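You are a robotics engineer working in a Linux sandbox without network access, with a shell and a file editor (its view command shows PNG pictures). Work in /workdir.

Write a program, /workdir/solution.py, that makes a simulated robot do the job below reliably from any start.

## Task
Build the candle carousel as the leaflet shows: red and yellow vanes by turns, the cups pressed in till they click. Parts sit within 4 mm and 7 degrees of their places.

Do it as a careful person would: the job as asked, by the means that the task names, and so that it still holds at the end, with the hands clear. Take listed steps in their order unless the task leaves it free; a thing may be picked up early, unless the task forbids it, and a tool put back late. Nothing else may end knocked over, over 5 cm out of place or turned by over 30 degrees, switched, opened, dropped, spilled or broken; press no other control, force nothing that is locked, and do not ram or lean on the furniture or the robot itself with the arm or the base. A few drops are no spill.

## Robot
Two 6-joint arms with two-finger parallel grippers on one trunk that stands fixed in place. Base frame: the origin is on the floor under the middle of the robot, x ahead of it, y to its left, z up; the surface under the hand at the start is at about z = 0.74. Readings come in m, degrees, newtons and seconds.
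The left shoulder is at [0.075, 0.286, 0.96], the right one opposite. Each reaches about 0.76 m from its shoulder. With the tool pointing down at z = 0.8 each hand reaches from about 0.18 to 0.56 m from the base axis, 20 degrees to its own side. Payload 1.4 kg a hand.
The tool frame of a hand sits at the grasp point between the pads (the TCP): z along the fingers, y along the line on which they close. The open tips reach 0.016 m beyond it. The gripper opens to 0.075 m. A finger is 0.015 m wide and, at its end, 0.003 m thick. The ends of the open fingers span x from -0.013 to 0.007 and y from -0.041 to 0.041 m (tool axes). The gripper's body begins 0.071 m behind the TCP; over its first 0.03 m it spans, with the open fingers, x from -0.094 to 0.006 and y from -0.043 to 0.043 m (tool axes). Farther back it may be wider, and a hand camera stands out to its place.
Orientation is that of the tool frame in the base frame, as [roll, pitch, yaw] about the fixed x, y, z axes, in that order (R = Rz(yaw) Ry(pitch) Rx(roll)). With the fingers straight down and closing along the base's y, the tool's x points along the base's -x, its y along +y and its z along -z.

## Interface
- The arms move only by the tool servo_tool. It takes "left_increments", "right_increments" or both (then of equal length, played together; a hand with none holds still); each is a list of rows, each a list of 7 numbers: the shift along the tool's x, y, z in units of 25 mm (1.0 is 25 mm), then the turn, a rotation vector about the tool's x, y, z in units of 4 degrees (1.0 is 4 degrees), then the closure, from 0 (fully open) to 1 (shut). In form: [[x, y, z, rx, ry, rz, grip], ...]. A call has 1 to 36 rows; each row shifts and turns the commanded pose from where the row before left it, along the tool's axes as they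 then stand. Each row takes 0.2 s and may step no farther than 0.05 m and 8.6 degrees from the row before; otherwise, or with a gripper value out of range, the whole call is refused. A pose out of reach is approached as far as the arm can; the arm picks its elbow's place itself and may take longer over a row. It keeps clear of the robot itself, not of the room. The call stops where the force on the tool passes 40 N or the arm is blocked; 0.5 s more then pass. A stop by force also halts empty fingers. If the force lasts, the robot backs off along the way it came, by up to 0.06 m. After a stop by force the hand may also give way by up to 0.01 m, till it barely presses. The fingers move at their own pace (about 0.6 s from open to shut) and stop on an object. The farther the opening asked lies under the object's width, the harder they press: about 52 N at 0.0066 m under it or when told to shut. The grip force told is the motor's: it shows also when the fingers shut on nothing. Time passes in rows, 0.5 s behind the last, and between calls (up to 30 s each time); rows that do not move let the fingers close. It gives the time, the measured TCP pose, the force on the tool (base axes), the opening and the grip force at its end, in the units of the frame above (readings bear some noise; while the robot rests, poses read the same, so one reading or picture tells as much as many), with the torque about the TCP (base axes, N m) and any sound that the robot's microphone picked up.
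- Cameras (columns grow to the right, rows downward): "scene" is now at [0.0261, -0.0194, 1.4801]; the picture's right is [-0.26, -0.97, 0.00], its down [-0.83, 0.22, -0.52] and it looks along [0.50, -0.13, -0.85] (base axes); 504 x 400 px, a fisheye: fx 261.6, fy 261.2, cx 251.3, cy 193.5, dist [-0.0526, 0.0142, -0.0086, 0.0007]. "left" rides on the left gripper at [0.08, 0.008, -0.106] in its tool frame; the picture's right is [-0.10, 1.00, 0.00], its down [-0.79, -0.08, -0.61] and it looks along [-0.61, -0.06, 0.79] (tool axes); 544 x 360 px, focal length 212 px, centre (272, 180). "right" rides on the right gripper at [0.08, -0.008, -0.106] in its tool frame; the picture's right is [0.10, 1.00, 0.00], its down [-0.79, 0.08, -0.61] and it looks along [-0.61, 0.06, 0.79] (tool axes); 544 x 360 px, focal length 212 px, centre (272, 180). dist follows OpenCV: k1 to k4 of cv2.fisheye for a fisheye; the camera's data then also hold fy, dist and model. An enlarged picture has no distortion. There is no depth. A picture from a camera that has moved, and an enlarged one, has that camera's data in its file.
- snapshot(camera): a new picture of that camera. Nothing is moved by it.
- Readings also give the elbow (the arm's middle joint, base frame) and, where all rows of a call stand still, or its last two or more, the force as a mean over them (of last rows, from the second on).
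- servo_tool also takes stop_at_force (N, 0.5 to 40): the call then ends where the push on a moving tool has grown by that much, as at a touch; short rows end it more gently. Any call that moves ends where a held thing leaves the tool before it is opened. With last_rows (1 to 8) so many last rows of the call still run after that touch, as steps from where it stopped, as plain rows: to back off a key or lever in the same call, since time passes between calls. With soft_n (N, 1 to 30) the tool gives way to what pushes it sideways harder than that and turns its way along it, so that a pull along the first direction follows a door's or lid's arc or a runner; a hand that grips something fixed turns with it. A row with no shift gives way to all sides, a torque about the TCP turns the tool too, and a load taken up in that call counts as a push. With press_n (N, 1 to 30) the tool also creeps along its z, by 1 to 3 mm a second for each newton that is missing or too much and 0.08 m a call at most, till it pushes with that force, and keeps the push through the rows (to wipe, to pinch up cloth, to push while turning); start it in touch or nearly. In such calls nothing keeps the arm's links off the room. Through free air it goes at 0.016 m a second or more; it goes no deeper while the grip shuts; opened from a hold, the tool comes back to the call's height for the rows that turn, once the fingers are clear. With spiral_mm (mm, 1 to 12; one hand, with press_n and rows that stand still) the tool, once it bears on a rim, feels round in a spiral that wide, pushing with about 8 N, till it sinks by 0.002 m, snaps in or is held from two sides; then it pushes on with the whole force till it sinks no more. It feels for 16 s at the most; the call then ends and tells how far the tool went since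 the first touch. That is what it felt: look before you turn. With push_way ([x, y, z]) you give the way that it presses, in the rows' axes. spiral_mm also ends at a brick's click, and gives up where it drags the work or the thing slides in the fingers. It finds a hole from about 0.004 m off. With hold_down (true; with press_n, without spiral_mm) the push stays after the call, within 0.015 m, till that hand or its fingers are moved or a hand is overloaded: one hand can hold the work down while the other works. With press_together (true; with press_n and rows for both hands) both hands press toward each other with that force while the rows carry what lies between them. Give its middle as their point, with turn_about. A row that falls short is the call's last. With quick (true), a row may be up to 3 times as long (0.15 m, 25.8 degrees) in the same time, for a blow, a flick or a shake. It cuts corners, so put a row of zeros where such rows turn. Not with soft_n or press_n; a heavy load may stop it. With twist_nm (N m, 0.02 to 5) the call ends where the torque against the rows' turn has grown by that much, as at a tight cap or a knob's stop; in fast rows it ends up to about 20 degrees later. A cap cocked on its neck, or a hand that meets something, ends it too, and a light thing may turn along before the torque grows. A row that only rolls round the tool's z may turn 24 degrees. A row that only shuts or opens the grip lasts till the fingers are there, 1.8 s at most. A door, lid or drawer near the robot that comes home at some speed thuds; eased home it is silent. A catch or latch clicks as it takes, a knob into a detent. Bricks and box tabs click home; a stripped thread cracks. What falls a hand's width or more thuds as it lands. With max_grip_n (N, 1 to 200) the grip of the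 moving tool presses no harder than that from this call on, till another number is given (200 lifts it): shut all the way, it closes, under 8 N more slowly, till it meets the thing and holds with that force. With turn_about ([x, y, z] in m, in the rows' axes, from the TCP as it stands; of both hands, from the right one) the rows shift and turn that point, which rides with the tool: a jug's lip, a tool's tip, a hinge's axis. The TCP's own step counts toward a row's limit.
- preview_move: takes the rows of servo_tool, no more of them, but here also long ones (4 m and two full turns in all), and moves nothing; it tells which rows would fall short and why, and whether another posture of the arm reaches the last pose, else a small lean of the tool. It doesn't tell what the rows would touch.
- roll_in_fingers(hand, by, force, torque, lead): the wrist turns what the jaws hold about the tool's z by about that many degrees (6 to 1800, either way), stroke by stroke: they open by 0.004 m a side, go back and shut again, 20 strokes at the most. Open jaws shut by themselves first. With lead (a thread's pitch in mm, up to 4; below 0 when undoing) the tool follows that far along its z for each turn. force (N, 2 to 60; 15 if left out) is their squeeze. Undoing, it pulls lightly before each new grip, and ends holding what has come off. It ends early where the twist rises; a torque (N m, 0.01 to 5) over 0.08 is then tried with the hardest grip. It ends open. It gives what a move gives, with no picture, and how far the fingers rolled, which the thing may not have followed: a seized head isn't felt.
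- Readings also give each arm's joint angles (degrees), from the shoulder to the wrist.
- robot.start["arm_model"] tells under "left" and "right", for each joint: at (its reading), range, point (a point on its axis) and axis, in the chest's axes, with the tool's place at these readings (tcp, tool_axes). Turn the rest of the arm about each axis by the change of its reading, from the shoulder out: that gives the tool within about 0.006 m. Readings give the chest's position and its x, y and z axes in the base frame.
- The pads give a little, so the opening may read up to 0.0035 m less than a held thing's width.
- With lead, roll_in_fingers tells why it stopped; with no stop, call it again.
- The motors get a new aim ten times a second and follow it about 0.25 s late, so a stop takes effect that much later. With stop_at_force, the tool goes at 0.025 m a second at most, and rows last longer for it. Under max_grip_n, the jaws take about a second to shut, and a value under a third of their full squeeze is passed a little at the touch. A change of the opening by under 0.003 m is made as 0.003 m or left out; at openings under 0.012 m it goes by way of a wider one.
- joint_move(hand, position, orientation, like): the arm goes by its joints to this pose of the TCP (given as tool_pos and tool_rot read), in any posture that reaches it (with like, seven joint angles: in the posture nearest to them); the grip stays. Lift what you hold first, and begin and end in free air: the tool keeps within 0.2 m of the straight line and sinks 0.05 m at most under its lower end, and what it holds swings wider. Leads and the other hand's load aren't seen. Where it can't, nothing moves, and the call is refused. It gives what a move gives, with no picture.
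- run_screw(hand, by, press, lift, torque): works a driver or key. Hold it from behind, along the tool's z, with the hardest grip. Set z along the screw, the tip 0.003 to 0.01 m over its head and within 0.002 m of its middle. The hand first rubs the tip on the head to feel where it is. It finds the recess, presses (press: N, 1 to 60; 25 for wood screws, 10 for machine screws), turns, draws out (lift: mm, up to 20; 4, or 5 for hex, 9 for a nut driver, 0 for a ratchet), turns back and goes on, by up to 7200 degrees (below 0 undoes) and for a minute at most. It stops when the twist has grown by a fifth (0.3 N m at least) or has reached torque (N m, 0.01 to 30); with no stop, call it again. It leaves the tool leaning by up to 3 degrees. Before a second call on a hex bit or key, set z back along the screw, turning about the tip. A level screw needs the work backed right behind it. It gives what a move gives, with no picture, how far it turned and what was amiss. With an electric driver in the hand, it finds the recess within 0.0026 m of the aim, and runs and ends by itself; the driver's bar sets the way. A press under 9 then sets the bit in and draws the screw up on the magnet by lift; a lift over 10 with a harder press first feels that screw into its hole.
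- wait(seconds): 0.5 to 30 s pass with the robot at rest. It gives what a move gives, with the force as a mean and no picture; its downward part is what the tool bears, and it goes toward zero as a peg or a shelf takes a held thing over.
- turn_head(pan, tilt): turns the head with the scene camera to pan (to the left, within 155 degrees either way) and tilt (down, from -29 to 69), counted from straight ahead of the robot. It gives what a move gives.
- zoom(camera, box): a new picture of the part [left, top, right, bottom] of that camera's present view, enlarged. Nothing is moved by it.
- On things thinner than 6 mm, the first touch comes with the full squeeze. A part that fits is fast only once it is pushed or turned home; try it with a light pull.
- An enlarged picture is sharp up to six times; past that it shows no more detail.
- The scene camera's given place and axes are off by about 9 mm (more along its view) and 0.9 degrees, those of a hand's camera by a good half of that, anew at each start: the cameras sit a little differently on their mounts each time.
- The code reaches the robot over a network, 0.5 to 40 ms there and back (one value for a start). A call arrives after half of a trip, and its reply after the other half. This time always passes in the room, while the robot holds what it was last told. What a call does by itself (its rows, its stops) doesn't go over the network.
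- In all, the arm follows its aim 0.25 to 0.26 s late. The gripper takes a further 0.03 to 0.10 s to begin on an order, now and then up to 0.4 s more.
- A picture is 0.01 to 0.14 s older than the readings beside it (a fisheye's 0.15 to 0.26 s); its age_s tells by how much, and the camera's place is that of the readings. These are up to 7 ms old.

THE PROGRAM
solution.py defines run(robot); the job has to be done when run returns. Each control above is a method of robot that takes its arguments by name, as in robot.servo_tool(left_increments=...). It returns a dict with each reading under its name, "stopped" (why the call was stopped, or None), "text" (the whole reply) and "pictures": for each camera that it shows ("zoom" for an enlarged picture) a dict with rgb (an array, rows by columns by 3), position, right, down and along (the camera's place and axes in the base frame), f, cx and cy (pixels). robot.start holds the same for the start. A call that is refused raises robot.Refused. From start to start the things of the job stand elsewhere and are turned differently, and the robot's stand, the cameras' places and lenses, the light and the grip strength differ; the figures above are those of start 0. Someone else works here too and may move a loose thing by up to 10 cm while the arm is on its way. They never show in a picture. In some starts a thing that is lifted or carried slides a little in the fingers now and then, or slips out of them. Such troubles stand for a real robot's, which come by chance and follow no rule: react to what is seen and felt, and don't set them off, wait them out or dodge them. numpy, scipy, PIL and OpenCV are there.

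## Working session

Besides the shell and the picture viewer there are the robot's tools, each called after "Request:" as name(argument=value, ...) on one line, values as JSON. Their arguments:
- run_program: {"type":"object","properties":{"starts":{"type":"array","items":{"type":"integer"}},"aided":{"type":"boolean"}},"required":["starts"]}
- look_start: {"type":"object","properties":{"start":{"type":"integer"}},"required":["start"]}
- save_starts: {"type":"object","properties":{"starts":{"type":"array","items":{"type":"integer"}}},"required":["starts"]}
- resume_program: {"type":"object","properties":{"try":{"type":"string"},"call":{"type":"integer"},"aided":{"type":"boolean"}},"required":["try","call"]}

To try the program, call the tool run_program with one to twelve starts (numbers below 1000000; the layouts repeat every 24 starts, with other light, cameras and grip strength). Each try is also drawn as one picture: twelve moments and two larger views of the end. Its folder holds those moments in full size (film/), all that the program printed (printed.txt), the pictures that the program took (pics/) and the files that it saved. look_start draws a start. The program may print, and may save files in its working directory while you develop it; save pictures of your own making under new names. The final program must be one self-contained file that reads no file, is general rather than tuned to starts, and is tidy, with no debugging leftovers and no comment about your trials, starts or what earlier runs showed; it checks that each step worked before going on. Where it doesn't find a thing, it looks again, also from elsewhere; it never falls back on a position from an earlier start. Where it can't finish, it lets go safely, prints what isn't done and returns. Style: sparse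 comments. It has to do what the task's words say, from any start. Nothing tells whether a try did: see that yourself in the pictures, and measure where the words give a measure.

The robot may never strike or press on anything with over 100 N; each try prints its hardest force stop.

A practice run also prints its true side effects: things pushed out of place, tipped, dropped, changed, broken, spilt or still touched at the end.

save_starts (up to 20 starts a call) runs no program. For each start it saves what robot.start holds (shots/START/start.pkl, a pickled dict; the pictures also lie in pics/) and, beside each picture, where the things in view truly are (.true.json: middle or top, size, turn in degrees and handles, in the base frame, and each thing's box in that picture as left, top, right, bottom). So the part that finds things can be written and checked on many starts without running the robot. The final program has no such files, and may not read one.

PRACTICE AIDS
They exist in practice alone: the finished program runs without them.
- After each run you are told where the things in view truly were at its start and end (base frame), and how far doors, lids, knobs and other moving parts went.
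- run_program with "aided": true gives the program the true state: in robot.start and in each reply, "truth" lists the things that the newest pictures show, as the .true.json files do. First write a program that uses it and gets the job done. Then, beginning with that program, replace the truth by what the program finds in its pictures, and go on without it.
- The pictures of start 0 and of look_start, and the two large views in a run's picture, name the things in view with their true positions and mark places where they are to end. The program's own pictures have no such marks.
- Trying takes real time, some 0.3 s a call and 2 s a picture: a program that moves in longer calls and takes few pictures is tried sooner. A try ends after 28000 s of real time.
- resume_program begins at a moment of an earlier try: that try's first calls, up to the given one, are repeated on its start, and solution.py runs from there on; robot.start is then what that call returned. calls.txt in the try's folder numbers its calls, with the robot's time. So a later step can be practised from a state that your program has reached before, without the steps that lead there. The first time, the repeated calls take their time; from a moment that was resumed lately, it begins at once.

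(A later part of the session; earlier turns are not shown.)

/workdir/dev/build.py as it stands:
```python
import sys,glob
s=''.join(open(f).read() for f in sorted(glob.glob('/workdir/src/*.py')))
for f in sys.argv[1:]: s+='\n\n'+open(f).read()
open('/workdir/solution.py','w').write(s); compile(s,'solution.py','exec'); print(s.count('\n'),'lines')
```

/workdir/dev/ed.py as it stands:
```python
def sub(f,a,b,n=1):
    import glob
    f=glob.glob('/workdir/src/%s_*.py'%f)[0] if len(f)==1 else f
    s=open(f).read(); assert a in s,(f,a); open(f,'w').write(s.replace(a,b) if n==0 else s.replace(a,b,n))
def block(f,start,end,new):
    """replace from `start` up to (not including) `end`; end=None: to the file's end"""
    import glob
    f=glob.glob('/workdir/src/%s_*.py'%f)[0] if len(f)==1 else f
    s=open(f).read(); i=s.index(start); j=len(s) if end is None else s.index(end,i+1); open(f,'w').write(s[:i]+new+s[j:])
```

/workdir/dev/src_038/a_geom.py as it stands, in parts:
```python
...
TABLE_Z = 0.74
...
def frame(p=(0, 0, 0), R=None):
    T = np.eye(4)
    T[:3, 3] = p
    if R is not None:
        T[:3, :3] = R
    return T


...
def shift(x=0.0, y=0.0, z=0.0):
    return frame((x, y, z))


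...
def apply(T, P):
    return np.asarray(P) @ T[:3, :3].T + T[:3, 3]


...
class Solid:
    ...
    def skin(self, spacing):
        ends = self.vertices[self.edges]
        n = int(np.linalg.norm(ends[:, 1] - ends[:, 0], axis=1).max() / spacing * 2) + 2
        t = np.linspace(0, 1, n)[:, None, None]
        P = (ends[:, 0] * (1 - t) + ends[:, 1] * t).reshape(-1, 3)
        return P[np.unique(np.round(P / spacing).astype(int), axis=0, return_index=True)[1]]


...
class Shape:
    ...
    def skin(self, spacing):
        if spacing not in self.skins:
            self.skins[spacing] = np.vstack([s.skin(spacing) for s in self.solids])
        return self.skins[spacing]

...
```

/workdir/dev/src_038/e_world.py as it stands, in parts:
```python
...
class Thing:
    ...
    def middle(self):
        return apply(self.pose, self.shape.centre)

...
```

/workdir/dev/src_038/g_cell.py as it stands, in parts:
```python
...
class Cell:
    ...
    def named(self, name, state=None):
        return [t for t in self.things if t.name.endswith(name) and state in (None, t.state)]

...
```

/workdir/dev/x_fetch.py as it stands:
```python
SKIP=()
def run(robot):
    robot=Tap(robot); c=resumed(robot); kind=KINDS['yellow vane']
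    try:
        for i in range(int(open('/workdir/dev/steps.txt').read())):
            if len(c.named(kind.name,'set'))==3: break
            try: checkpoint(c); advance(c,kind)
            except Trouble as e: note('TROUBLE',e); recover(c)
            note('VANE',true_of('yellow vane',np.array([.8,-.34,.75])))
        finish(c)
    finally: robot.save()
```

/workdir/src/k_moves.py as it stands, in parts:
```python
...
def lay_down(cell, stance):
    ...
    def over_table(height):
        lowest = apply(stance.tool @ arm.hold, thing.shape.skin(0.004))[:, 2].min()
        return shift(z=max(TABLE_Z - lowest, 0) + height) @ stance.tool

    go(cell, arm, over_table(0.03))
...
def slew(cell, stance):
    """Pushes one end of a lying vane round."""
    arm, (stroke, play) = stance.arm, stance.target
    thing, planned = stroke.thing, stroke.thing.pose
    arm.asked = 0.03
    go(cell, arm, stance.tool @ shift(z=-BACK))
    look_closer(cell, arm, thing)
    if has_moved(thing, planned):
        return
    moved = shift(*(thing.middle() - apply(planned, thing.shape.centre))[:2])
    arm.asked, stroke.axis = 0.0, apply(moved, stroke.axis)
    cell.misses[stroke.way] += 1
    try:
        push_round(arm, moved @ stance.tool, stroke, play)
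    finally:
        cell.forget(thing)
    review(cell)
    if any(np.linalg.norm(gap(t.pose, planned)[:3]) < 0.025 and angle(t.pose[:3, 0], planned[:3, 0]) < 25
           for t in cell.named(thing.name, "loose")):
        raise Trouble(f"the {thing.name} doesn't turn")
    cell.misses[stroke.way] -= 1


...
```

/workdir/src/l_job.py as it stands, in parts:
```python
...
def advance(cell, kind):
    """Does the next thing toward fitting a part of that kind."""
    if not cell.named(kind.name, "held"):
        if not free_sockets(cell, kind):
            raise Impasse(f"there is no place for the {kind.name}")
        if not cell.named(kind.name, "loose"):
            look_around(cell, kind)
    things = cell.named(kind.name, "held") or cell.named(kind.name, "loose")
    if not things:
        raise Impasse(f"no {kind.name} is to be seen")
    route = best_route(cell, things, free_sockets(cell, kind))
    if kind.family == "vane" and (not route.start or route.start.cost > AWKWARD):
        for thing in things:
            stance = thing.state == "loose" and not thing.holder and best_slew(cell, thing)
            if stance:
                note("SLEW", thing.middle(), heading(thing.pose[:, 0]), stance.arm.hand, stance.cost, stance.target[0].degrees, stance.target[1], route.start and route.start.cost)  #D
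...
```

```bash
cd /workdir && cat src/i_look.py
```

```text
# ---------------------------------------------------------------- looking from the hands

def outlooks(arm, point, distances, leans=(-10, 75), count=300, jitter=0.15):
    """Joint angles, picked at random, at which the hand's camera looks at the point."""
    random, poses = arm.cell.random, []
    facing = heading(point - arm.model.root[:3, 3])
    for _ in range(count):
        T = leaning(facing + random.uniform(-55, 55), random.uniform(*leans), random.uniform(-1, 1) ** 3 * 200)
        ahead = unit([*random.uniform(-jitter, jitter, 2), 1]) * random.uniform(*distances)
        poses.append(shift(*(point - apply(T @ arm.mount, ahead))) @ T)
    q = arm.model.joints_for(np.array(poses))
    return q[arm.model.room(q) > 8]


def telling_views(arm, point, count):
    """Views of the base that tell the most about the arm."""
    q = outlooks(arm, point, (0.2, 0.3), (-15, 50), 900)
    tools = arm.model.true_pose(q)
    q = q[(tools[:, 2, 3] > TABLE_Z + 0.12) & ((tools @ arm.mount)[:, 2, 2] < -0.55)]
    q = q[arm.clearance(q, FULL_OPENING) >= FAR][:70]
    models, doubt, views = [arm.model.linearised(x, arm.mount)[1:] for x in q], arm.model.doubt, []
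    for _ in range(count):
        best = int(np.argmax([np.linalg.slogdet(H @ doubt @ H.T + play)[1] for H, play in models]))
        H, play = models[best]
        doubt = doubt - doubt @ H.T @ np.linalg.solve(H @ doubt @ H.T + play, H @ doubt)
        views.append(q[best])
    return sorted(views, key=lambda x: x[5])


def seat_camera(arm, shots):
    """Finds the camera's place on the hand from the fingers in its pictures."""
    camera = Guess(arm.told_mount, spread(6, 0.4))
    sights = [Sight(picture, camera, fingers(opening), Guess(np.eye(4))) for picture, _, opening in shots]
    snap_to(sights[0], 24, camera)
    adjust(sights, (16, 10, 6, 4))
    if np.median([s.score for s in sights]) < 0.6:
        raise Trouble(f"the {arm.hand} camera doesn't show its fingers")
    arm.mount = camera.pose


def sight_base(cell, arm, picture, q, opening):
    """Fits the hand's camera to the base, and lets the arm's model learn from that."""
    sights = []
    for roll in (0, -4, 4):
        camera = arm.model.expect(q, arm.mount)
        screens = [Thing("fingers", fingers(opening, True), camera.pose @ inv(arm.mount))]
        camera.pose = camera.pose @ turn("z", roll)
        sight = Sight(picture, camera, BASE, Guess(cell.base.pose), screens, 400)
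        for reach, reaches in ((48, (12,)), (8, (8, 5, 4))):
            snap_to(sight, reach, camera)
            adjust([sight], reaches)
            screens[0].pose = camera.pose @ inv(arm.mount)
        sights.append(sight)
    sight = max(sights, key=lambda s: s.score)
    if sight.score > 0.5:
        arm.model.learn(q, arm.mount, sight.camera)
    return sight


def view_base(cell, arm):
    """Learns where the hand and its camera truly are, first from one high view of the base, then from several."""
    shots, top = [], apply(cell.base.pose, [0, 0, 20 * MM])
    way = unit((top - arm.model.root[:3, 3]) * [1, 1, 0])
    first = arm.model.joints_for(frame(arm.model.root[:3, 3] * [1, 1, 0] + 0.33 * way + 1.0 * UP) @ leaning(heading(way), 0))
    for count in (1, 6):
        for i, q in enumerate(telling_views(arm, top, count) if shots else [first]):
            arm.asked = (0.075, 0.045, 0.02)[i % 3]
            arm.travel(q, 0.035)
            cell.call("wait", seconds=0.5)
            shots.append((Picture(cell.robot.snapshot(camera=arm.hand)["pictures"][arm.hand]), arm.q, arm.opening))
        arm.asked = FULL_OPENING
        seat_camera(arm, shots)
        arm.model.forget()
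        sights = [s for s in (sight_base(cell, arm, *shot) for shot in shots) if s.score > 0.5]
        if len(sights) < 0.6 * len(shots):
            return False
    spots = np.c_[circle(0, 0, 0.06), np.full(24, 20 * MM)]
    wood = np.vstack([s.picture.sample(s.picture.project(apply(s.relative(), spots))[None])[0] for s in sights])
    arm.gains = WOOD_RGB / np.median(wood, 0)
    return True


def calibrate(cell, arm):
    """Views the base till it has stood still all the while."""
    for _ in range(4):
        before, seen = cell.base.pose, view_base(cell, arm)
        review(cell)
        if seen and np.linalg.norm(gap(cell.base.pose, before) * [1, 1, 1, 0.1, 0.1, 0.1]) < 0.002:
            return
        arm.model.forget()
    raise Trouble(f"the {arm.hand} camera doesn't show the base")


def known_about(T, origin, mm, degrees):
    """Information on a pose at `origin` that is uncertain by so much along and about the axes of T."""
    A = np.kron(np.eye(2), T[:3, :3])
    A[:3, 3:] = -skew(origin - T[:3, 3]) @ T[:3, :3]
    return np.linalg.inv(A @ np.linalg.inv(spread(mm, degrees)) @ A.T)


def in_fingers(arm, looseness=1.0):
    return known_about(arm.pose(), arm.load.pose[:3, 3], (2 * looseness, 0.7, 2 * looseness), (2.5, 4 * looseness, 2.5))


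def standing(thing, height=1.5):
    """What is known of a thing that isn't in a hand."""
    if thing.state != "loose":
        return spread([3, 3, height], [0.6, 0.6, 4])
    if angle(thing.pose[:3, 2], UP) < 5:
        return spread([6, 6, 1.2], [1.5, 1.5, 8])
    return known_about(frame(thing.middle()), thing.pose[:3, 3], [6, 6, 2], 6)


def whole_of(thing, margin=0.014):
    return apply(thing.pose, box_around(thing.shape.centre, thing.shape.half + margin))


def observe(cell, viewers, known, focus):
    """Fits things to new pictures of the focus, trusting the first camera's place; gives each thing's score.
    While the fit is poor it searches farther, and tries a load as turned between the pads."""
    pictures = [viewer.picture(focus) for viewer in viewers]
    keep("observe", cell, viewers, known, focus, pictures)  #D
    before = [t.pose for t in known]  #D
    tilts = (-14, 14, -30, 30, -52, 52) if any(thing.state == "held" for thing in known) else ()
    best, scores = None, [0]
    for reach, tilt in [(0, 0), (5, 0), (12, 0)] + [(15, tilt) for tilt in tilts]:
        if min(scores) < (0.5 if tilt else 0.58):
            sights = fit_together(cell, viewers, pictures, known, reach * MM, tilt)
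            merit = sum(s.gain - (0.05 * bool(reach) + 0.03 * bool(tilt)) * len(s.points) * s.spacing for s in sights)
            if not best or merit > best[0]:
                counts, marks = np.array([(len(s.points), s.score) for s in sights]).T.reshape(2, len(viewers), -1)
                best, scores = (merit, sights), (counts * marks).sum(0) / (counts.sum(0) + 15)
                how = reach, tilt, marks, counts  #D
    for thing, sight in zip(known, best[1]):
        thing.pose = sight.body.pose
    cell.settle(known)
    note("observe", [t.name for t in known], scores, *how, *[gap(t.pose, b) * MD for t, b in zip(known, before)], "cam", gap(best[1][-1].camera.pose, best[1][-1].camera.prior) * MD, shot=best[1])  #D
    return scores


def fit_together(cell, viewers, pictures, known, reach, tilt):
    """Sights of each thing in each picture, fitted after a search for shifts of up to `reach`."""
    tilted = {arm.load: arm.pose() @ turn("y", tilt) @ arm.hold for arm in cell.arms if arm.load}
    bodies = {thing: Guess(tilted.get(thing, thing.pose), information) for thing, information in known.items()}
    sights, riders = [], []
    for viewer, picture in zip(viewers, pictures):
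        camera = Guess(viewer.camera(), spread(2, 0.3) if sights else None)
        eye = camera.pose[:3, 3]
        for i, (thing, body) in enumerate(bodies.items()):
            screens = cell.screens(eye, thing.middle(), thing.shape.radius, [thing])
            sights.append(Sight(picture, camera, thing.shape, body, screens, 300))
            own = thing is viewer.load
            landmark = camera.known is not None and not i and (own or thing.state != "held")
            if reach and not (own and tilt and not landmark):
                pixels = min(reach, 5 * MM if own else reach) * picture.f / np.linalg.norm(thing.middle() - eye)
                snap_to(sights[-1], int(np.clip(pixels, 4, 120)), camera if landmark else body)
            riders += [Sight(picture, camera, t.shape, body, cell.screens(eye, t.middle(), t.shape.radius, [t]), 110, t.seat)
                       for t in cell.children(thing) if t not in known and t.name in ("pumpkin", "cup")]
    adjust(sights + riders, (12, 8, 5, 4))
    return sights


def look_closer(cell, arm, thing):
    """Finds from the hand how a loose thing truly lies."""
    picture, camera, eye = arm.picture(whole_of(thing, 0.02)), Guess(arm.camera()), cell.head.camera()[:3, 3]
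    keep("closer", cell, arm, thing, picture)  #D
    screens, sights = cell.screens(camera.pose[:3, 3], thing.middle(), thing.shape.radius, [thing]), []
    for reach in (0.008, 0.016, 0.03):
        if not sights or sights[0].score < 0.6:
            sights.append(best_fit(picture, camera, thing.shape, [Guess(thing.pose, standing(thing), 0.12, thing.holder)], screens, reach))
    sight = max(sights, key=lambda s: s.gain)
    if sight.score < 0.6:
        others = guesses(cell, thing.kind, eye, apply(thing.pose, thing.kind.spot), heading(thing.pose[:, 0]))
        sight = max(sight, explain(cell, picture, camera, thing.kind, others, eye, [thing]), key=lambda s: s.gain)
    note("closer", thing.name, sight.score, gap(sight.body.pose, thing.pose) * MD, shot=[sight])  #D
    if sight.score < 0.4:
        cell.forget(thing)
        raise Trouble(f"the {thing.name} isn't where it was")
    thing.pose, thing.holder = sight.body.pose, sight.body.holder


def look_at_load(cell, arm):
    """Finds how the thing lies in the fingers, which hide too much of it for the hand's camera alone."""
    thing = arm.load
    if not arm.holding() or observe(cell, [arm, cell.head], {thing: in_fingers(arm)}, whole_of(thing, 0.02))[0] < 0.2:
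        raise Trouble(f"the {thing.name} isn't in the fingers")


def look_around(cell, kind):
    """Seeks missing parts with the hands' cameras, from places that see past the carousel."""
    for x, y in ((0.6, 0.1), (0.45, 0.35), (0.62, 0.3), (0.4, 0.05)):
        for arm in cell.arms:
            q = outlooks(arm, np.array([x, y * arm.side, TABLE_Z]), (0.3, 0.42), (-10, 45))
            q = q[(arm.model.true_pose(q) @ arm.mount)[:, 2, 2] < -0.7]
            q = q[arm.clearance(q, FULL_OPENING, mate=False) >= FAR] if len(q) else q
            if len(q) and not arm.load:
                cell.park(cell.other(arm))
                arm.asked = FULL_OPENING
                arm.travel(q[np.argmin(arm.sweep(q - arm.q))])
                cell.call("wait", seconds=0.5)
                picture = Picture(cell.robot.snapshot(camera=arm.hand)["pictures"][arm.hand], arm.gains)
                search(cell, arm, Plan([picture], arm.camera()))
                if cell.named(kind.name, "loose"):
                    return


def in_sight(cell, eye, points, but=(), more=()):
    """The share of the points that nothing hides from the eye."""
    hidden = np.zeros(len(points), bool)
    for t in cell.screens(eye, points.mean(0), 0.03, but, more):
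        back = inv(t.pose)
        hidden |= t.shape.blocks(apply(back, eye), apply(back, points), 2 * MM, -0.4 * MM)
    return 1 - hidden.mean()


def post_lookout(cell, arm, points, but):
    """Sends the idle hand to where it sees the points across the working hand's line of sight."""
    idle, middle = cell.other(arm), points.mean(0)
    q = outlooks(idle, middle, (0.2, 0.46), (0, 75), 1100)
    eyes = (idle.model.true_pose(q) @ idle.mount)[:, :3, 3]
    rays = unit(eyes - middle)
    costs = (np.abs(rays @ unit(arm.camera()[:3, 3] - middle)) + 2 * np.maximum(0.4 - rays[:, 2], 0)
             + 1.5 * np.linalg.norm(eyes - middle, axis=1) + 0.2 * idle.sweep(q - idle.q))
    clear = np.nonzero(idle.clearance(q, FULL_OPENING) > 0.028)[0] if len(q) else []
    best = sorted(clear, key=lambda i: costs[i])[:25]
    own = fingers(FULL_OPENING, True)
    best.sort(key=lambda i: costs[i] - 3 * in_sight(cell, eyes[i], points, but, [Thing("fingers", own, idle.model.true_pose(q[i]))]))
    idle.asked = FULL_OPENING
    for i in best[:3]:
        if idle.plan(q[i], 0.022) is not None:
            idle.travel(q[i])
            cell.call("wait", seconds=0.5)
            return idle
    return cell.head
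```

View /workdir/runs/039_start67/o1072_0.jpg

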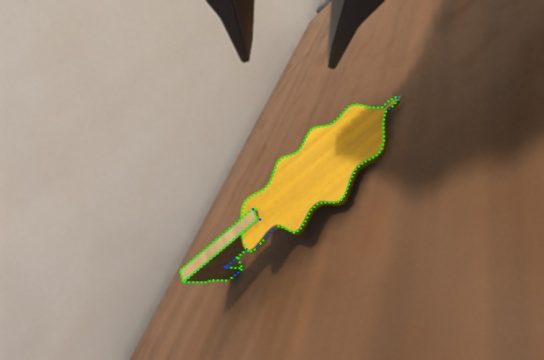

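```bash
cd /workdir && cat src/e_world.py && cat src/h_find.py
```

```text
# ---------------------------------------------------------------- keeping clear

def ball_row(a, b, radius, count):
    return [(*p, radius) for p in np.linspace(a, b, count)]


def finger_balls():
    z, front, back, thick = np.array(FINGER_ROOT + FINGER).T
    balls = []
    for at, count in ((15, 4), (10, 4), (4, 5), (-3, 5), (-11, 6), (-20, 5), (-30, 4), (-42, 4), (-58, 4)):
        r = np.interp(at, z, thick) / 2
        balls += ball_row((np.interp(at, z, front) - r, r, at), (np.interp(at, z, back) + r, r, at), r, count)
    return np.array(balls) * MM


FINGER_BALLS = finger_balls()
PALM_BALLS = MM * np.array(
    [(x, y, -80, 15) for x in (-6, -31, -56, -81) for y in (-32, -11, 11, 32)] + [(-80, 0, -102, 18)]
    + ball_row((-44, 0, -105), (-44, 0, -140), 32, 2) + ball_row((-5, 0, -120), (68, 0, -119), 8, 7))
LINK_BALLS = {1: MM * np.array(ball_row((0, 0, 90), (0, 0, 264), 48, 4)),
              2: MM * np.array(ball_row((55, 0, 55), (245, 0, 60), 42, 5)),
              3: MM * np.array(ball_row((10, 0, -35), (5, 0, -70), 40, 2)),
              4: MM * np.array(ball_row((0, 0, 0), (60, 0, 0), 38, 3))}
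FAR = 0.04


def hand_balls(opening, hand):
    lens = MM * np.array([90, 8 if hand == "left" else -8, -118, 17])
    balls = np.vstack([FINGER_BALLS, FINGER_BALLS * [1, -1, 1, 1], PALM_BALLS, lens])
    moving = np.repeat([0.5, -0.5, 0], [len(FINGER_BALLS), len(FINGER_BALLS), len(PALM_BALLS) + 1])
    return balls[:, :3] + np.multiply.outer(np.multiply.outer(opening, moving), [0, 1, 0]), balls[:, 3]


def carry(T, P):
    """Points P in each of the frames T."""
    return P @ np.swapaxes(T[..., :3, :3], -1, -2) + T[..., None, :3, 3]


def clearance(centres, radii, things):
    """For each set of balls, the least distance to the table and the things, up to FAR."""
    least = np.minimum((centres[..., 2] - radii).min(-1) - TABLE_Z, FAR)
    lo, hi = centres.min((0, 1)) - radii.max() - FAR, centres.max((0, 1)) + radii.max() + FAR
    for thing in things:
        a, b = thing.bounds()
        if (a < hi).all() and (b > lo).all():
            reach = radii + FAR
            near = np.ones(centres.shape[:2], bool)
            for k in range(3):
                near &= (centres[..., k] > a[k] - reach) & (centres[..., k] < b[k] + reach)
            i, j = np.nonzero(near)
            np.minimum.at(least, i, thing.shape.distance(apply(inv(thing.pose), centres[i, j])) - radii[j] - thing.margin)
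    return least


def body_distance(P):
    """How far the points are from the robot's plate, the arms' columns and the head's pole."""
    x, y, z = P[..., 0], np.abs(P[..., 1]), P[..., 2]
    plate = np.hypot(np.maximum(x - 0.168, 0), np.maximum(z - 0.865, 0))
    column = np.hypot(x - 0.03, y - 0.3) - np.where(z < 1.04, 0.092, 0.06)
    return np.minimum(np.minimum(plate, column), np.hypot(x, y) - 0.07)


class Balls:
    def __init__(self, centres, radii):
        self.centres, self.radii = centres, radii

    def blocks(self, eye, P, *_):
        length = np.linalg.norm(P - eye, axis=1, keepdims=True)
        to = self.centres - eye
        along = (P - eye) / length @ to.T
        return (((to ** 2).sum(1) - along ** 2 < self.radii ** 2) & (along > 0.08) & (along < length)).any(1)


class Thing:
    """`state` is "loose", "held", "set" (in its place) or "scenery"; `margin` is kept clear besides."""

    def __init__(self, name, shape, pose, state="loose", margin=0.0):
        self.name, self.shape, self.pose, self.state, self.margin = name, shape, pose, state, margin
        self.kind, self.holder = KINDS.get(name), None
        self.parent = self.socket = self.seat = self.look = None

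    def middle(self):
        return apply(self.pose, self.shape.centre)

    def bounds(self):
        half = np.abs(self.pose[:3, :3]) @ self.shape.half + self.margin
        return self.middle() - half, self.middle() + half


class Socket:
    """A place for a part: its foot comes to lie at `seat` on the parent, `depth` below where the two first meet."""

    def __init__(self, parent, seat, depth):
        self.parent, self.seat, self.depth = parent, seat, depth

    def pose(self):
        return self.parent.pose @ self.seat

    def rim(self):
        """Points on the part and the parent around where they meet."""
        return apply(self.pose(), np.vstack([box_around([0, 0, self.depth + z], [0.005, 0.005, 0.001]) for z in (0.003, 0.01)]))

    def misfit(self, thing):
        """How far the thing is beside and above its seat in mm, and how far it is turned from it in degrees."""
        T = inv(self.pose()) @ thing.pose
        turned = np.degrees(np.linalg.norm(log_rot(T[:3, :3]))) if thing.kind.family == "vane" else angle(T[:3, 2], UP)
        return np.hypot(*T[:2, 3]) / MM, T[2, 3] / MM, turned

    def resting(self, thing):
        """The thing's pose on the parent once it is let go; a vane droops a little."""
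        if thing.kind.family == "vane":
            return self.seat @ shift(z=0.7 * MM) @ turn("y", 2.2)
        return self.seat @ turn("z", heading((inv(self.pose()) @ thing.pose)[:, 0]))

    def receive(self, thing):
        thing.state, thing.parent, thing.socket, thing.holder = "set", self.parent, self, None
        thing.seat = self.resting(thing)
        thing.pose = self.parent.pose @ thing.seat


SOCKETS = {"turntable": ("base", [shift(z=26 * MM)], 72), "pumpkin": ("turntable", around(41, 0.8, 3), 11.2),
           "cup": ("base", around(96.1, 9.3, 3), 10.7), "candle": ("cup", [shift(z=18.6 * MM)], 16),
           "hub": ("turntable", [shift(z=175.2 * MM)], 16), "vane": ("hub", around(20.6, 2.4, 6), 14.2)}


def free_sockets(cell, kind):
    """The empty places for that kind; red and yellow vanes go by turns."""
    parent_name, seats, depth = SOCKETS[kind.family]
    sockets = []
    for parent in cell.named(parent_name):
        here = [t for t in cell.children(parent) if t.kind.family == kind.family]
        slots = [int(np.argmin([np.abs(t.socket.seat - s).max() for s in seats])) for t in here]
        for i, seat in enumerate(seats):
            by_turns = kind.family != "vane" or all((i - k) % 2 == (t.kind is not kind) for k, t in zip(slots, here))
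            if parent.state in ("set", "scenery") and i not in slots and by_turns:
                sockets.append(Socket(parent, seat, depth * MM))
    return sockets


def route(start, goal, nodes, clear_between, lengths):
    """The shortest way over some of the nodes; steps are tried only when they lie on it."""
    nodes = np.vstack([start, goal, nodes])
    cost = lengths(nodes[:, None] - nodes) + 0.03
    tried = set()
    for _ in range(400):
        before = dijkstra(cost, indices=1, return_predecessors=True)[1]
        way = [0]
        while way[-1] > 1 or len(way) == 1:
            way.append(before[way[-1]])
        if way[-1] != 1:
            return None
        for a, b in zip(way, way[1:]):
            if (a, b) not in tried:
                if not clear_between(nodes[a], nodes[b]):
                    cost[a, b] = cost[b, a] = 0
                    break
                tried.add((a, b))
        else:
            return nodes[way]
    return None


# ---------------------------------------------------------------- finding things

class Plan:
    """Pictures from one place, laid onto the level of the boards' tops."""
    CELL, LEVEL, CORNER = 0.002, TABLE_Z + 0.02, np.array([0.18, -0.66])

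    def __init__(self, pictures, camera, arms=()):
        x, y = np.meshgrid(np.arange(360), np.arange(660), indexing="ij")
        self.points = np.dstack([np.dstack([x, y]) * self.CELL + self.CORNER, np.full(x.shape, self.LEVEL)])
        self.rgb, best = np.zeros(x.shape + (3,), np.float32), np.zeros(x.shape)
        for picture in pictures:
            P = apply(inv(camera @ picture.turned), self.points)
            u = picture.project(P)
            inside = np.minimum(u, picture.size - 1 - u).min(-1) * (P[..., 2] > 0)
            self.rgb[inside > best] = picture.sample(u)[inside > best]
            best = np.maximum(best, inside)
        self.pictures, self.eye, seen = pictures, camera[:3, 3], np.uint8(best > 0)
        for arm in arms:
            for centre, radius in zip(*arm.balls(arm.q, arm.opening, arm.carried())):
                if centre[2] < self.eye[2] - 0.05:
                    scale = (self.eye[2] - self.LEVEL) / (self.eye[2] - centre[2])
                    cv2.circle(seen, self.cells(centre[None])[0].tolist(), int((radius + 0.006) * scale / self.CELL), 0, -1)
        self.seen = seen > 0

    def cells(self, P):
        P = self.eye + (P - self.eye) * (self.LEVEL - self.eye[2]) / (P[:, 2:] - self.eye[2])
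        return np.int32((P[:, :2] - self.CORNER) / self.CELL)[:, ::-1].copy()

    def mask(self, paint):
        mask = (tint(paint, self.rgb) > 0.5) & self.seen
        return mask & (self.rgb.mean(-1) > {"white": 125, "paper": 125, "wood": 112}.get(paint, 0))

    def cover(self, thing, pad=0.006):
        """Where the thing shows in the plan."""
        mask = np.zeros(self.seen.shape, np.uint8)
        for solid in thing.shape.solids:
            P = apply(thing.pose, solid.vertices)
            P = P[P[:, 2] < self.eye[2] - 0.02]
            if len(P):
                cv2.fillConvexPoly(mask, cv2.convexHull(self.cells(P)), 1)
        return cv2.dilate(mask, np.ones((2 * int(pad / self.CELL) + 1,) * 2, np.uint8)) > 0

    def match(self, mask, outline, yaws):
        """The pose on the table at which an outline best fits the mask."""
        small = cv2.resize(np.float32(mask), None, fx=0.5, fy=0.5, interpolation=cv2.INTER_AREA)
        half, best = int(np.linalg.norm(outline, axis=1).max() / self.CELL / 2) + 5, (-np.inf,)
        for yaw in yaws:
            inside = np.zeros((2 * half + 1,) * 2, np.uint8)
            corners = outline @ turn("z", yaw)[:2, :2].T / self.CELL / 2 + half
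            cv2.fillConvexPoly(inside, np.int32(np.round(corners))[:, ::-1].copy(), 1)
            band = cv2.dilate(inside, np.ones((7, 7), np.uint8)) - inside
            fit = cv2.filter2D(small, -1, np.float32(inside / inside.sum() - 0.6 * band / band.sum()))
            i, j = np.unravel_index(fit.argmax(), fit.shape)
            best = max(best, (fit[i, j], i, j, yaw))
        return frame([*self.points[2 * best[1], 2 * best[2], :2], TABLE_Z]) @ turn("z", best[3])

    def patches(self, mask, area):
        """Middle and long direction of each patch of at least that many mm2, the largest first."""
        mask = cv2.morphologyEx(np.uint8(mask), cv2.MORPH_OPEN, np.ones((2, 2), np.uint8))
        mask = cv2.morphologyEx(mask, cv2.MORPH_CLOSE, np.ones((5, 5), np.uint8))
        count, labels, stats, _ = cv2.connectedComponentsWithStats(mask)
        found = []
        for i in 1 + np.argsort(-stats[1:, 4]):
            if stats[i, 4] * (self.CELL / MM) ** 2 >= area:
                P = self.points[labels == i]
                found.append((P.mean(0), heading(np.linalg.eigh(np.cov(P[:, :2].T))[1][:, 1])))
        return found


def on_ray(eye, point, z):
    return eye + (point - eye) * (z - eye[2]) / (point[2] - eye[2])


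def level_prior(mm, yaw, tilt=0.01, height=0.05):
    return spread([mm, mm, height], [tilt, tilt, yaw])


def best_fit(picture, camera, shape, starts, screens=(), reach=0.008):
    """The best of the sights that begin at these guesses."""
    sights = [Sight(picture, camera, shape, guess, screens, 110) for guess in starts]
    scale = picture.f / np.linalg.norm(apply(starts[0].pose, shape.centre) - camera.pose[:3, 3])
    for s in sights:
        snap_to(s, int(np.clip(reach * scale, 4, 140)), s.body, level=s.body.known[2, 2] > 0.1 / MM ** 2)
        adjust([s], (int(np.clip(0.004 * scale, 5, 14)),))
    sights = sorted(sights, key=lambda s: -s.gain)[:4]
    for s in sights:
        s.count = 220
        adjust([s], (int(np.clip(0.003 * scale, 5, 10)), 5, 4))
    return max(sights, key=lambda s: s.gain)


def on_table(pose):
    return frame([*pose[:2, 3], TABLE_Z]) @ turn("z", heading(pose[:, 0]))


def tile_of(cell, plan, point):
    return min(plan.pictures, key=lambda p: np.linalg.norm(p.project(apply(inv(cell.head.pose @ p.turned), point)) - p.size / 2))


def find_flat(cell, plan, shape, others):
    """Seeks the base or a board where the others aren't; gives its pose, or None."""
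    mask = plan.mask("wood")
    for thing in others:
        mask &= ~plan.cover(thing)
    if shape is BASE:
        pose, yaws = plan.match(mask | plan.mask("green"), circle(0, 0, 0.122), [0]), range(0, 120, 15)
    else:
        pose, yaws = plan.match(mask, shape.solids[0].polygon, range(-90, 90, 3)), (0, 180)
    starts = [Guess(pose @ turn("z", yaw), level_prior(15, 12, 0.8, 14)) for yaw in yaws]
    sight = best_fit(tile_of(cell, plan, pose[:3, 3]), Guess(cell.head.pose), shape, starts)
    note("flat", sight.score, sight.body.pose[:3, 3] / MM, shot=[sight])  #D
    return sight.body.pose if sight.score > 0.45 else None


def find_scenery(cell, pictures):
    """Sets the colours right and finds the base, the boards and the leaflet; they also show how the head sits."""
    head, found = cell.head, []

    def balance(gains):
        head.gains = head.gains * gains
        for p in pictures:
            p.rgb *= np.float32(gains)
        return Plan(pictures, head.pose)

    plan = Plan(pictures, head.pose)
    plan = balance(TABLE_RGB / np.median(plan.rgb[50:300, 60:600].reshape(-1, 3), 0))
    middle = plan.match(plan.mask("wood"), circle(0, 0, 0.122), [0])[:3, 3]
    plan = balance(WOOD_RGB / np.median(plan.rgb[np.linalg.norm(plan.points - middle, axis=2) < 0.1], 0))
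    for shape in (BASE, *BOARDS):
        pose = find_flat(cell, plan, shape, found)
        if pose is not None:
            found.append(Thing("base" if shape is BASE else "board", shape, pose, "scenery"))
        elif shape is BASE:
            raise Trouble("the base isn't in view")
    camera = Guess(head.pose, known_about(head.pose, head.pose[:3, 3], (6, 6, 14), 0.7))
    sights = [Sight(tile_of(cell, plan, t.middle()), camera, t.shape, Guess(t.pose, level_prior(25, 3)), count=400) for t in found]
    for sight in sights:
        sight.body.prior = on_table(sight.body.pose)
    adjust(sights, (6, 6, 4, 4))
    note("scenery", np.array([s.score for s in sights]), gap(camera.pose, head.pose) * MD, shot=sights)  #D
    head.pose, cell.base = camera.pose, found[0]
    for thing, sight in zip(found, sights):
        thing.pose = sight.body.pose
    cell.things += found + find_leaflet(Plan(pictures, head.pose))


def follow_boards(cell, plan):
    for board in cell.named("board"):
        sight = Sight(tile_of(cell, plan, board.middle()), Guess(cell.head.pose), board.shape, Guess(board.pose, level_prior(5, 2)),
                      cell.screens(plan.eye, board.middle(), board.shape.radius, [board]))
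        adjust([sight], (6, 4))
        pose = sight.body.pose
        if sight.score < 0.45:
            pose = find_flat(cell, plan, board.shape, [t for t in cell.things if t.state == "scenery" and t is not board])
        if pose is not None and np.linalg.norm(gap(pose, board.pose) * [1, 1, 0, 0, 0, 0.1]) > 0.003:
            note("board moved", sight.score, gap(pose, board.pose) * MD)  #D
            board.pose = on_table(pose)


def find_leaflet(plan):
    paper = plan.mask("paper") & (plan.points[..., 0] > 0.55) & (np.abs(plan.points[..., 1]) < 0.6)
    count, labels, stats, _ = cv2.connectedComponentsWithStats(np.uint8(paper))
    if count < 2 or stats[1:, 4].max() < 2000:
        return []
    paper = cv2.morphologyEx(np.uint8(labels == 1 + stats[1:, 4].argmax()), cv2.MORPH_CLOSE, np.ones((9, 9), np.uint8))
    columns = np.nonzero(paper.any(0))[0]
    front = np.array([on_ray(plan.eye, p, TABLE_Z) for p in plan.points[paper.argmax(0)[columns], columns]])
    lines = [(p, unit(q - p)) for p, q in itertools.combinations(front[::8], 2)]
    on = max((np.abs(cross(front - p, way)[:, 2]) < 0.004 for p, way in lines), key=np.sum)
    a, b = front[on][[0, -1]]
    return [Thing("leaflet", LEAFLET, frame((a + b) / 2) @ turn("z", heading(b - a) - 90), "scenery", 0.002)]


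def ground(cell, P):
    """How far these points are from the table and what lies flat on it."""
    supports = [t for t in cell.things if t.name in ("base", "board") or t.name == "turntable" and t.state == "set"]
    return np.min([P[..., 2] - TABLE_Z] + [t.shape.distance(apply(inv(t.pose), P)) for t in supports], 0)


def lay(cell, shape, pose, eye):
    """The pose moved along the line of sight until the shape rests on something."""
    skin = apply(pose, shape.skin(0.004))
    ray = unit(skin.mean(0) - eye)
    t = (TABLE_Z - skin[:, 2].min()) / ray[2]
    if ground(cell, skin + t * ray).min() < -0.005:
        t += 0.045 / ray[2]
        for _ in range(8):
            t += ground(cell, skin + t * ray).min()
    return shift(*(t * ray)) @ pose


def guesses(cell, kind, eye, spot, direction):
    """The ways in which a thing of that kind could lie, with its patch of colour at the spot."""
    found = []
    for holder in cell.named("board"):
        for hole in BOARDS[holder.shape].get(kind.family, ()):
            seen = on_ray(eye, apply(holder.pose @ hole, kind.spot), spot[2])
            if np.linalg.norm(seen - spot) < 0.025:
                found.append(Guess(holder.pose @ hole, spread(1.8, 2.5), 0.12, holder))
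    for i, (roll, pitch) in enumerate(kind.rests + kind.leanings):
        upright = roll in (0, 180) and kind.family != "vane"
        if kind.family == "vane":
            yaws = (direction, direction + 180)
        elif upright:
            yaws = np.arange(0, kind.period or 1, 15)
        else:
            yaws = (direction + 90, direction - 90) if kind.family == "candle" else range(0, 360, 40)
        known, favour = spread([25, 25, 8], 18), 0.0
        if i < len(kind.rests):
            known, favour = (level_prior(20, 15, 0.5, 2), 0.08) if upright else (level_prior(20, 18, 2.5, 2), 0.04)
        for yaw in yaws:
            pose = frame(spot) @ turn("z", yaw) @ turn("y", pitch) @ turn("x", roll) @ frame(-kind.spot)
            found.append(Guess(lay(cell, kind.shape, pose, eye), known, favour))
    return found


def outline_points(centre, radius):
    return box_around(centre, 0.75 * radius + 0.012)


def explain(cell, picture, camera, kind, starts, eye, but=()):
    """The sight that best explains the picture; while that is poor, guesses are varied at random."""
    middle = apply(starts[0].pose, kind.shape.centre)
    screens = cell.screens(camera.pose[:3, 3], middle, kind.shape.radius + 0.02, but)
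    sight = best_fit(picture, camera, kind.shape, starts, screens)
    for _ in range(3):
        if 0.25 < sight.score < (0.72 if kind.family == "vane" else 0.58):
            varied = []
            for i in range(36):
                pose = (starts[cell.random.integers(len(starts))].prior if i % 2 else sight.body.pose) @ frame(kind.spot)
                pose = nudge(pose, cell.random.normal(size=6) * [0.005, 0.005, 0, 0.2, 0.2, 0.2]) @ frame(-kind.spot)
                varied.append(Guess(lay(cell, kind.shape, pose, eye), spread([25, 25, 8], 18)))
            sight = max(sight, best_fit(picture, camera, kind.shape, varied, screens, 0.012), key=lambda s: s.gain)
    return sight


def identify(cell, viewer, kind, spot, direction, pictures):
    """The thing of that kind that best explains the viewer's picture at the spot, and how well."""
    camera = Guess(viewer.camera())
    eye = camera.pose[:3, 3]
    starts = guesses(cell, kind, eye, spot, direction)
    region = outline_points(np.mean([apply(g.pose, kind.shape.centre) for g in starts[:2]], 0), kind.shape.radius)
    picture = next((p for p in pictures if p.holds(p.project(apply(inv(camera.pose @ p.turned), region))).all()), None)
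    if picture is None:
        picture = viewer.picture(region)
        pictures.append(picture)
    sight = explain(cell, picture, camera, kind, starts, eye)
    thing = Thing(kind.name, kind.shape, sight.body.pose)
    thing.holder = sight.body.holder
    if not thing.holder:
        thing.pose = lay(cell, kind.shape, thing.pose, eye)
    thing.sight = sight  #D
    return thing, sight.score + sight.body.favour


def search(cell, viewer, plan):
    """Looks for the parts whose places aren't known."""
    pictures = []
    table = (np.abs(plan.points[..., 1]) < 0.63) & (plan.points[..., 0] < 0.86)
    for name in ("turntable", "red vane", "pumpkin", "yellow vane", "candle", "cup", "hub"):
        kind = KINDS[name]
        missing = kind.count - len(cell.named(name))
        if not missing:
            continue
        mask = plan.mask(kind.paint) & table
        for thing in cell.things:
            if thing.name == "leaflet" or thing.kind and thing.kind.paint in RIVALS[kind.paint] or name == "hub":
                mask &= ~plan.cover(thing, 0.0 if thing.name == "leaflet" else 0.004)
        found = []
        for spot, direction in plan.patches(mask, kind.area)[:missing + 4]:
            if sum(score > 0.62 for _, score in found) < missing:
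                found.append(identify(cell, viewer, kind, spot, direction, pictures))
        for thing, score in sorted(found, key=lambda f: -f[1]):
            apart = all(np.linalg.norm(t.middle() - thing.middle()) > 0.018 for t in cell.named(name))
            if score > 0.45 and apart and len(cell.named(name)) < kind.count:
                cell.things.append(thing)


RIVALS = {"green": (), "red": ("red",), "orange": ("orange",), "yellow": ("yellow",), "white": ("white",), "wood": (),
          "brass": ("brass", "yellow", "orange", "green")}


def refit(cell, picture, thing, known, yaws=(0,)):
    """Fits a part of the carousel, with what is stuck in it, starting from each of the turns; gives the sights.
    What rides loosely on it stays turned as it is."""
    camera, tried = Guess(cell.head.camera()), []
    parts = {thing: np.eye(4), **{t: t.seat for t in cell.children(thing) if t.kind.count > 1}}
    parts.update({t: seat @ t.seat for part, seat in list(parts.items())[1:] for t in cell.children(part)})
    riders = [(t, heading(t.pose[:, 0])) for t in rotors(cell) if t is not thing]
    for yaw in yaws:
        body = Guess(thing.pose @ turn("z", yaw), known)
        turned = [Thing(part.name, part.shape, body.pose @ seat) for part, seat in parts.items()]
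        sights = [Sight(picture, camera, part.shape, body,
                        cell.screens(camera.pose[:3, 3], part.middle(), part.shape.radius, [part, *parts], turned),
                        110 if i else 300, seat) for i, (part, seat) in enumerate(zip(turned, parts.values()))]
        if thing is cell.base:
            snap_to(sights[0], 40, body, level=True)
        adjust(sights, (9, 5, 4))
        tried.append(sights)
    best = max(tried, key=lambda sights: sum(s.gain for s in sights))
    thing.pose = best[0].body.pose
    cell.settle([thing])
    for rider, yaw in riders:
        rider.pose = rider.pose @ turn("z", yaw - heading(rider.pose[:, 0]))
        cell.settle([rider])
    return dict(zip(parts, best))


def rotors(cell):
    return cell.named("turntable", "set") + cell.named("hub", "set")


def follow_carousel(cell, plan):
    """Finds where the base now stands and how the turntable and the hub are turned; forgets parts that have left them.
    Gives the picture of it."""
    base = cell.base

    def look():
        heights = (0, 0.24 if rotors(cell) else 0.1)
        return cell.head.picture(np.vstack([apply(base.pose, np.c_[circle(0, 0, 0.135), np.full(24, z)]) for z in heights]))

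    for thing in cell.things:
        if thing.state == "set":
            thing.seat = thing.socket.resting(thing)
    base.pose, picture = on_table(base.pose), look()
    cell.settle([base])
    if refit(cell, picture, base, level_prior(10, 4))[base].score < 0.5:
        pose = find_flat(cell, plan, BASE, cell.named("board"))
        if pose is None:
            raise Trouble("the base isn't in view")
        base.pose = on_table(pose)
        cell.settle([base])
        picture = look()
    wheels = {**{t: spread([1, 1, 0.5], [0.3, 0.3, 8]) for t in rotors(cell)[::-1]}, base: level_prior(10, 6)}
    for wheel, known in wheels.items():
        for yaws in (0,) if wheel is base else (0, -10, 10, -20, 20), range(0, 360, 10):
            if not any(s.doubtful() for s in refit(cell, picture, wheel, known, yaws).values()):
                break
            note("doubtful", wheel.name, len(yaws))  #D
    sights = {}
    for wheel in reversed(wheels):
        sights.update(refit(cell, picture, wheel, wheels[wheel]))
    note("carousel", np.array([s.score for s in sights.values()]), base.pose[:2, 3], [round(heading(t.pose[:, 0]), 1) for t in cell.things if t.name in ("base", "turntable", "hub") and t.state != "loose"], shot=sights.values())  #D
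    for thing, sight in sights.items():
        best = max(s.score for t, s in sights.items() if thing in (t, t.parent))
        if thing.name not in ("base", "cup") and best < 0.22 and len(sight.points) > max(0.5 * sight.unscreened, 20):
            note("gone", thing.name, sight.score)  #D
            cell.forget(thing)
    return picture


def find_seated(cell, picture):
    """Looks in the empty places for parts that are missing; a cup is in its place only once it has clicked."""
    camera = Guess(cell.head.camera())
    for kind in KINDS.values():
        for socket in free_sockets(cell, kind):
            if kind.name != "cup" and len(cell.named(kind.name)) < kind.count:
                thing = Thing(kind.name, kind.shape, socket.pose())
                starts = [Guess(socket.parent.pose @ socket.resting(thing) @ turn("z", yaw), spread(1, [1.5, 1.5, 3]))
                          for yaw in range(0, kind.period or 1, 6)]
                screens = cell.screens(camera.pose[:3, 3], thing.middle(), kind.shape.radius)
                sight = best_fit(picture, camera, kind.shape, starts, screens, 0.002)
                note("seated?", kind.name, sight.score, len(sight.points))  #D
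                if sight.score > 0.5 and (sight.score - 0.3) * len(sight.points) > 4.5:
                    thing.pose = sight.body.pose
                    socket.receive(thing)
                    cell.things.append(thing)


def review(cell):
    """With the hands out of the way, looks over the table; loose things whose place looks different are sought anew."""
    for arm in sorted(cell.arms, key=lambda arm: arm.load is not None):
        cell.park(arm)
    head = cell.head = cell.head or Head(cell)
    tiles = [head.picture(box_around([0.52, y, 0.76], [0.29, 0.24, 0])) for y in (0.4, 0, -0.4)]
    first = not cell.base
    if first:
        find_scenery(cell, tiles)
    plan = Plan(tiles, head.pose, [arm for arm in cell.arms if arm.load])
    if not first:
        follow_boards(cell, plan)
        carousel = follow_carousel(cell, plan)
    look = cv2.blur(plan.rgb, (3, 3))
    for thing in cell.named("", "loose"):
        if thing.look and plan.seen[thing.look[0]].mean() > 0.95:
            if (np.abs(look[thing.look[0]] - thing.look[1]).max(-1) > 22).mean() > 0.12:
                note("changed", thing.name)  #D
                cell.forget(thing)
    if not first:
        find_seated(cell, carousel)
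    search(cell, head, plan)
    for thing in cell.named("", "loose"):
        patch = np.nonzero(plan.cover(thing, 0.002))
        if len(patch[0]) and plan.seen[patch].mean() > 0.95:
            thing.look = patch, look[patch]
```

```bash
cd /workdir && cat > dev/e_tmp.py <<'EOF'
from ed import *
sub('e','''class Balls:''','''def out_of_table(shape, pose):
    """The shift that lifts a shape which would reach into the table."""
    return shift(z=max(TABLE_Z - apply(pose, shape.skin(0.004))[:, 2].min(), 0))


class Balls:''')
sub('k','''        lowest = apply(stance.tool @ arm.hold, thing.shape.skin(0.004))[:, 2].min()
        return shift(z=max(TABLE_Z - lowest, 0) + height) @ stance.tool
''','''        return shift(z=height) @ out_of_table(thing.shape, stance.tool @ arm.hold) @ stance.tool
''')
sub('k','''    moved = shift(*(thing.middle() - apply(planned, thing.shape.centre))[:2])
''','''    moved = frame(thing.middle() - apply(planned, thing.shape.centre))
''')
sub('l','''    things = cell.named(kind.name, "held") or''','''    for thing in cell.named(kind.name, "loose"):
        thing.pose = out_of_table(thing.shape, thing.pose) @ thing.pose
    things = cell.named(kind.name, "held") or''')
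EOF
cd dev && python3 e_tmp.py && cd .. && python3 dev/build.py dev/rec.py dev/x_fetch.py && cd dev && echo 5 > steps.txt
```

```text
2986 lines
```

Request:
resume_program(try="031_start67", call=1069, aided=true)

```text
start 67: the program ran to its end; ended at 1733 s after 41 calls; force stops 0; side effects: none; picture: runs/040_start67/film.png
truly, at the start (base frame, m): carousel base middle [0.541, -0.013, 0.789], turned -31.0 degrees; carousel turntable middle [0.372, -0.475, 0.836], turned 166.0 degrees; peg pumpkin middle [0.497, -0.528, 0.765], turned 36.0 degrees; slim candle middle [0.472, 0.371, 0.787], turned -89.0 degrees; peg pumpkin middle [0.325, -0.157, 0.765], turned 112.0 degrees; slim candle middle [0.474, 0.296, 0.787], turned -89.0 degrees; peg pumpkin middle [0.369, -0.363, 0.765], turned 66.0 degrees; slim candle middle [0.475, 0.221, 0.787], turned -89.0 degrees; fan hub middle [0.362, -0.233, 0.764], turned 8.0 degrees; red leaf vane middle [0.589, 0.452, 0.747], turned 3.0 degrees; yellow leaf vane middle [0.582, 0.223, 0.767], turned 2.0 degrees; red leaf vane middle [0.58, 0.298, 0.767], turned 2.0 degrees; yellow leaf vane middle [0.619, -0.225, 0.766], turned 0.0 degrees; red leaf vane middle [0.619, -0.3, 0.766], turned 0.0 degrees; yellow leaf vane middle [0.813, -0.343, 0.747], turned -141.0 degrees; candle cup middle [0.355, 0.396, 0.757], turned 77.0 degrees
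truly, at the end (base frame, m): carousel base middle [0.541, -0.013, 0.789], turned -31.0 degrees; carousel turntable middle [0.541, -0.013, 0.862], turned -144.0 degrees; peg pumpkin middle [0.5, -0.018, 0.793], turned 83.0 degrees; slim candle middle [0.492, -0.096, 0.808], turned -101.0 degrees; peg pumpkin middle [0.557, 0.025, 0.793], turned 144.0 degrees; peg pumpkin middle [0.565, -0.046, 0.793], turned 118.0 degrees; slim candle middle [0.493, 0.071, 0.808], turned -100.0 degrees; fan hub middle [0.541, -0.013, 0.965], turned 160.0 degrees; red leaf vane middle [0.598, 0.034, 0.963], turned 40.0 degrees; yellow leaf vane middle [0.484, -0.06, 0.963], turned -140.0 degrees; red leaf vane middle [0.553, -0.086, 0.963], turned -80.0 degrees; yellow leaf vane middle [0.61, -0.039, 0.963], turned -20.0 degrees; red leaf vane middle [0.472, 0.013, 0.963], turned 160.0 degrees; yellow leaf vane middle [0.826, -0.284, 0.747], turned 152.0 degrees; candle cup middle [0.492, -0.096, 0.766], turned 93.0 degrees; candle cup middle [0.493, 0.07, 0.766], turned -99.0 degrees
```

```bash
cd /workdir && grep -v "None 8 8" runs/040_start67/log.txt | cut -c1-220 ; cat runs/040_start67/printed.txt; ls runs/040_start67
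```

```text
1070 1663/4 CHECKPOINT 1070 
1070 1663/8 slew? [0.78 -0.37 0.74] -50.00 2.62 8 8.00
1070 1663/9 slew? [0.78 -0.37 0.74] -80.00 2.52 8 3.84
1070 1663/9 SLEW [0.82 -0.35 0.75] -142.03 right 2.52 -80.00 -9.00 None
1072 1673/21 closer yellow vane 0.73 [-6.8 -14.9 -3.0 0.7 1.3 1.0]
1072 1673/21 VANE ([0.813, -0.343, 0.747], 42, -141.0, [0.706, 0.787])
1073 1674/22 CHECKPOINT 1073 
1073 1674/26 slew? [0.77 -0.39 0.75] -50.00 2.49 8 8.00
1073 1674/27 slew? [0.77 -0.39 0.75] -80.00 2.34 8 3.63
1073 1674/28 slew? [0.77 -0.39 0.75] -110.00 2.36 8 5.71
1073 1674/28 SLEW [0.81 -0.37 0.75] -141.23 right 2.34 -80.00 -9.00 None
1075 1681/34 closer yellow vane 0.74 [-0.2 1.2 -2.5 -0.0 0.1 0.1]
1083 1692/45 at grasp [0.9 -1.2 3.2 -0.4 0.1 0.4]
1094 1713/78 carousel [0.77 0.64 0.68 0.64 0.00 0.71 0.70 0.59 0.79 0.54 0.66 0.59 0.83 0.74 0.84 0.85 0.84] [0.54 -0.02] [-0.9, -174.2, 159.4]
1094 1713/78 seated? yellow vane 0.09 189
1095 1713/80 VANE ([0.826, -0.284, 0.747], 42, 152.0, [0.706, 0.787])
1096 1716/81 CHECKPOINT 1096 
1096 1716/83 slew? [0.80 -0.27 0.75] -50.00 2.16 8 8.00
1096 1716/84 slew? [0.79 -0.27 0.74] -50.00 2.11 8 8.00
1096 1716/85 TROUBLE there is no way to bring the yellow vane to its place
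1100 1716/94 carousel [0.77 0.66 0.69 0.64 0.00 0.70 0.70 0.60 0.78 0.53 0.66 0.60 0.84 0.73 0.85 0.85 0.84] [0.54 -0.02] [-0.9, -174.2, 159.4]
1100 1716/94 VANE ([0.826, -0.284, 0.747], 42, 152.0, [0.706, 0.787])
1101 1722/97 CHECKPOINT 1101 
1101 1722/99 slew? [0.80 -0.27 0.75] -50.00 2.16 8 8.00
1101 1722/100 slew? [0.79 -0.27 0.74] -50.00 2.11 8 8.00
1101 1722/101 TROUBLE there is no way to bring the yellow vane to its place
1105 1722/111 carousel [0.77 0.65 0.68 0.64 0.00 0.70 0.70 0.61 0.79 0.53 0.66 0.60 0.84 0.74 0.85 0.85 0.84] [0.54 -0.02] [-0.9, -174.2, 159.4]
1105 1722/111 VANE ([0.826, -0.284, 0.747], 42, 152.0, [0.706, 0.787])
1106 1730/113 CHECKPOINT 1106 
1106 1730/115 slew? [0.80 -0.27 0.75] -50.00 2.16 8 8.00
1106 1730/116 slew? [0.79 -0.27 0.74] -50.00 2.11 8 8.00
1106 1730/117 TROUBLE there is no way to bring the yellow vane to its place
1110 1730/126 carousel [0.77 0.66 0.67 0.63 0.00 0.70 0.70 0.60 0.78 0.53 0.66 0.60 0.84 0.74 0.85 0.85 0.84] [0.54 -0.02] [-0.9, -174.2, 159.4]
1110 1730/126 VANE ([0.826, -0.284, 0.747], 42, 152.0, [0.706, 0.787])
calls.txt
ck1070.pkl
ck1073.pkl
ck1096.pkl
ck1101.pkl
ck1106.pkl
data.pkl
film
film.png
k1072_closer.pkl
k1075_closer.pkl
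log.txt
o1072_0.jpg
o1075_0.jpg
o1094_0.jpg
o1100_0.jpg
o1105_0.jpg
o1110_0.jpg
pics
printed.txt
solution.py
```

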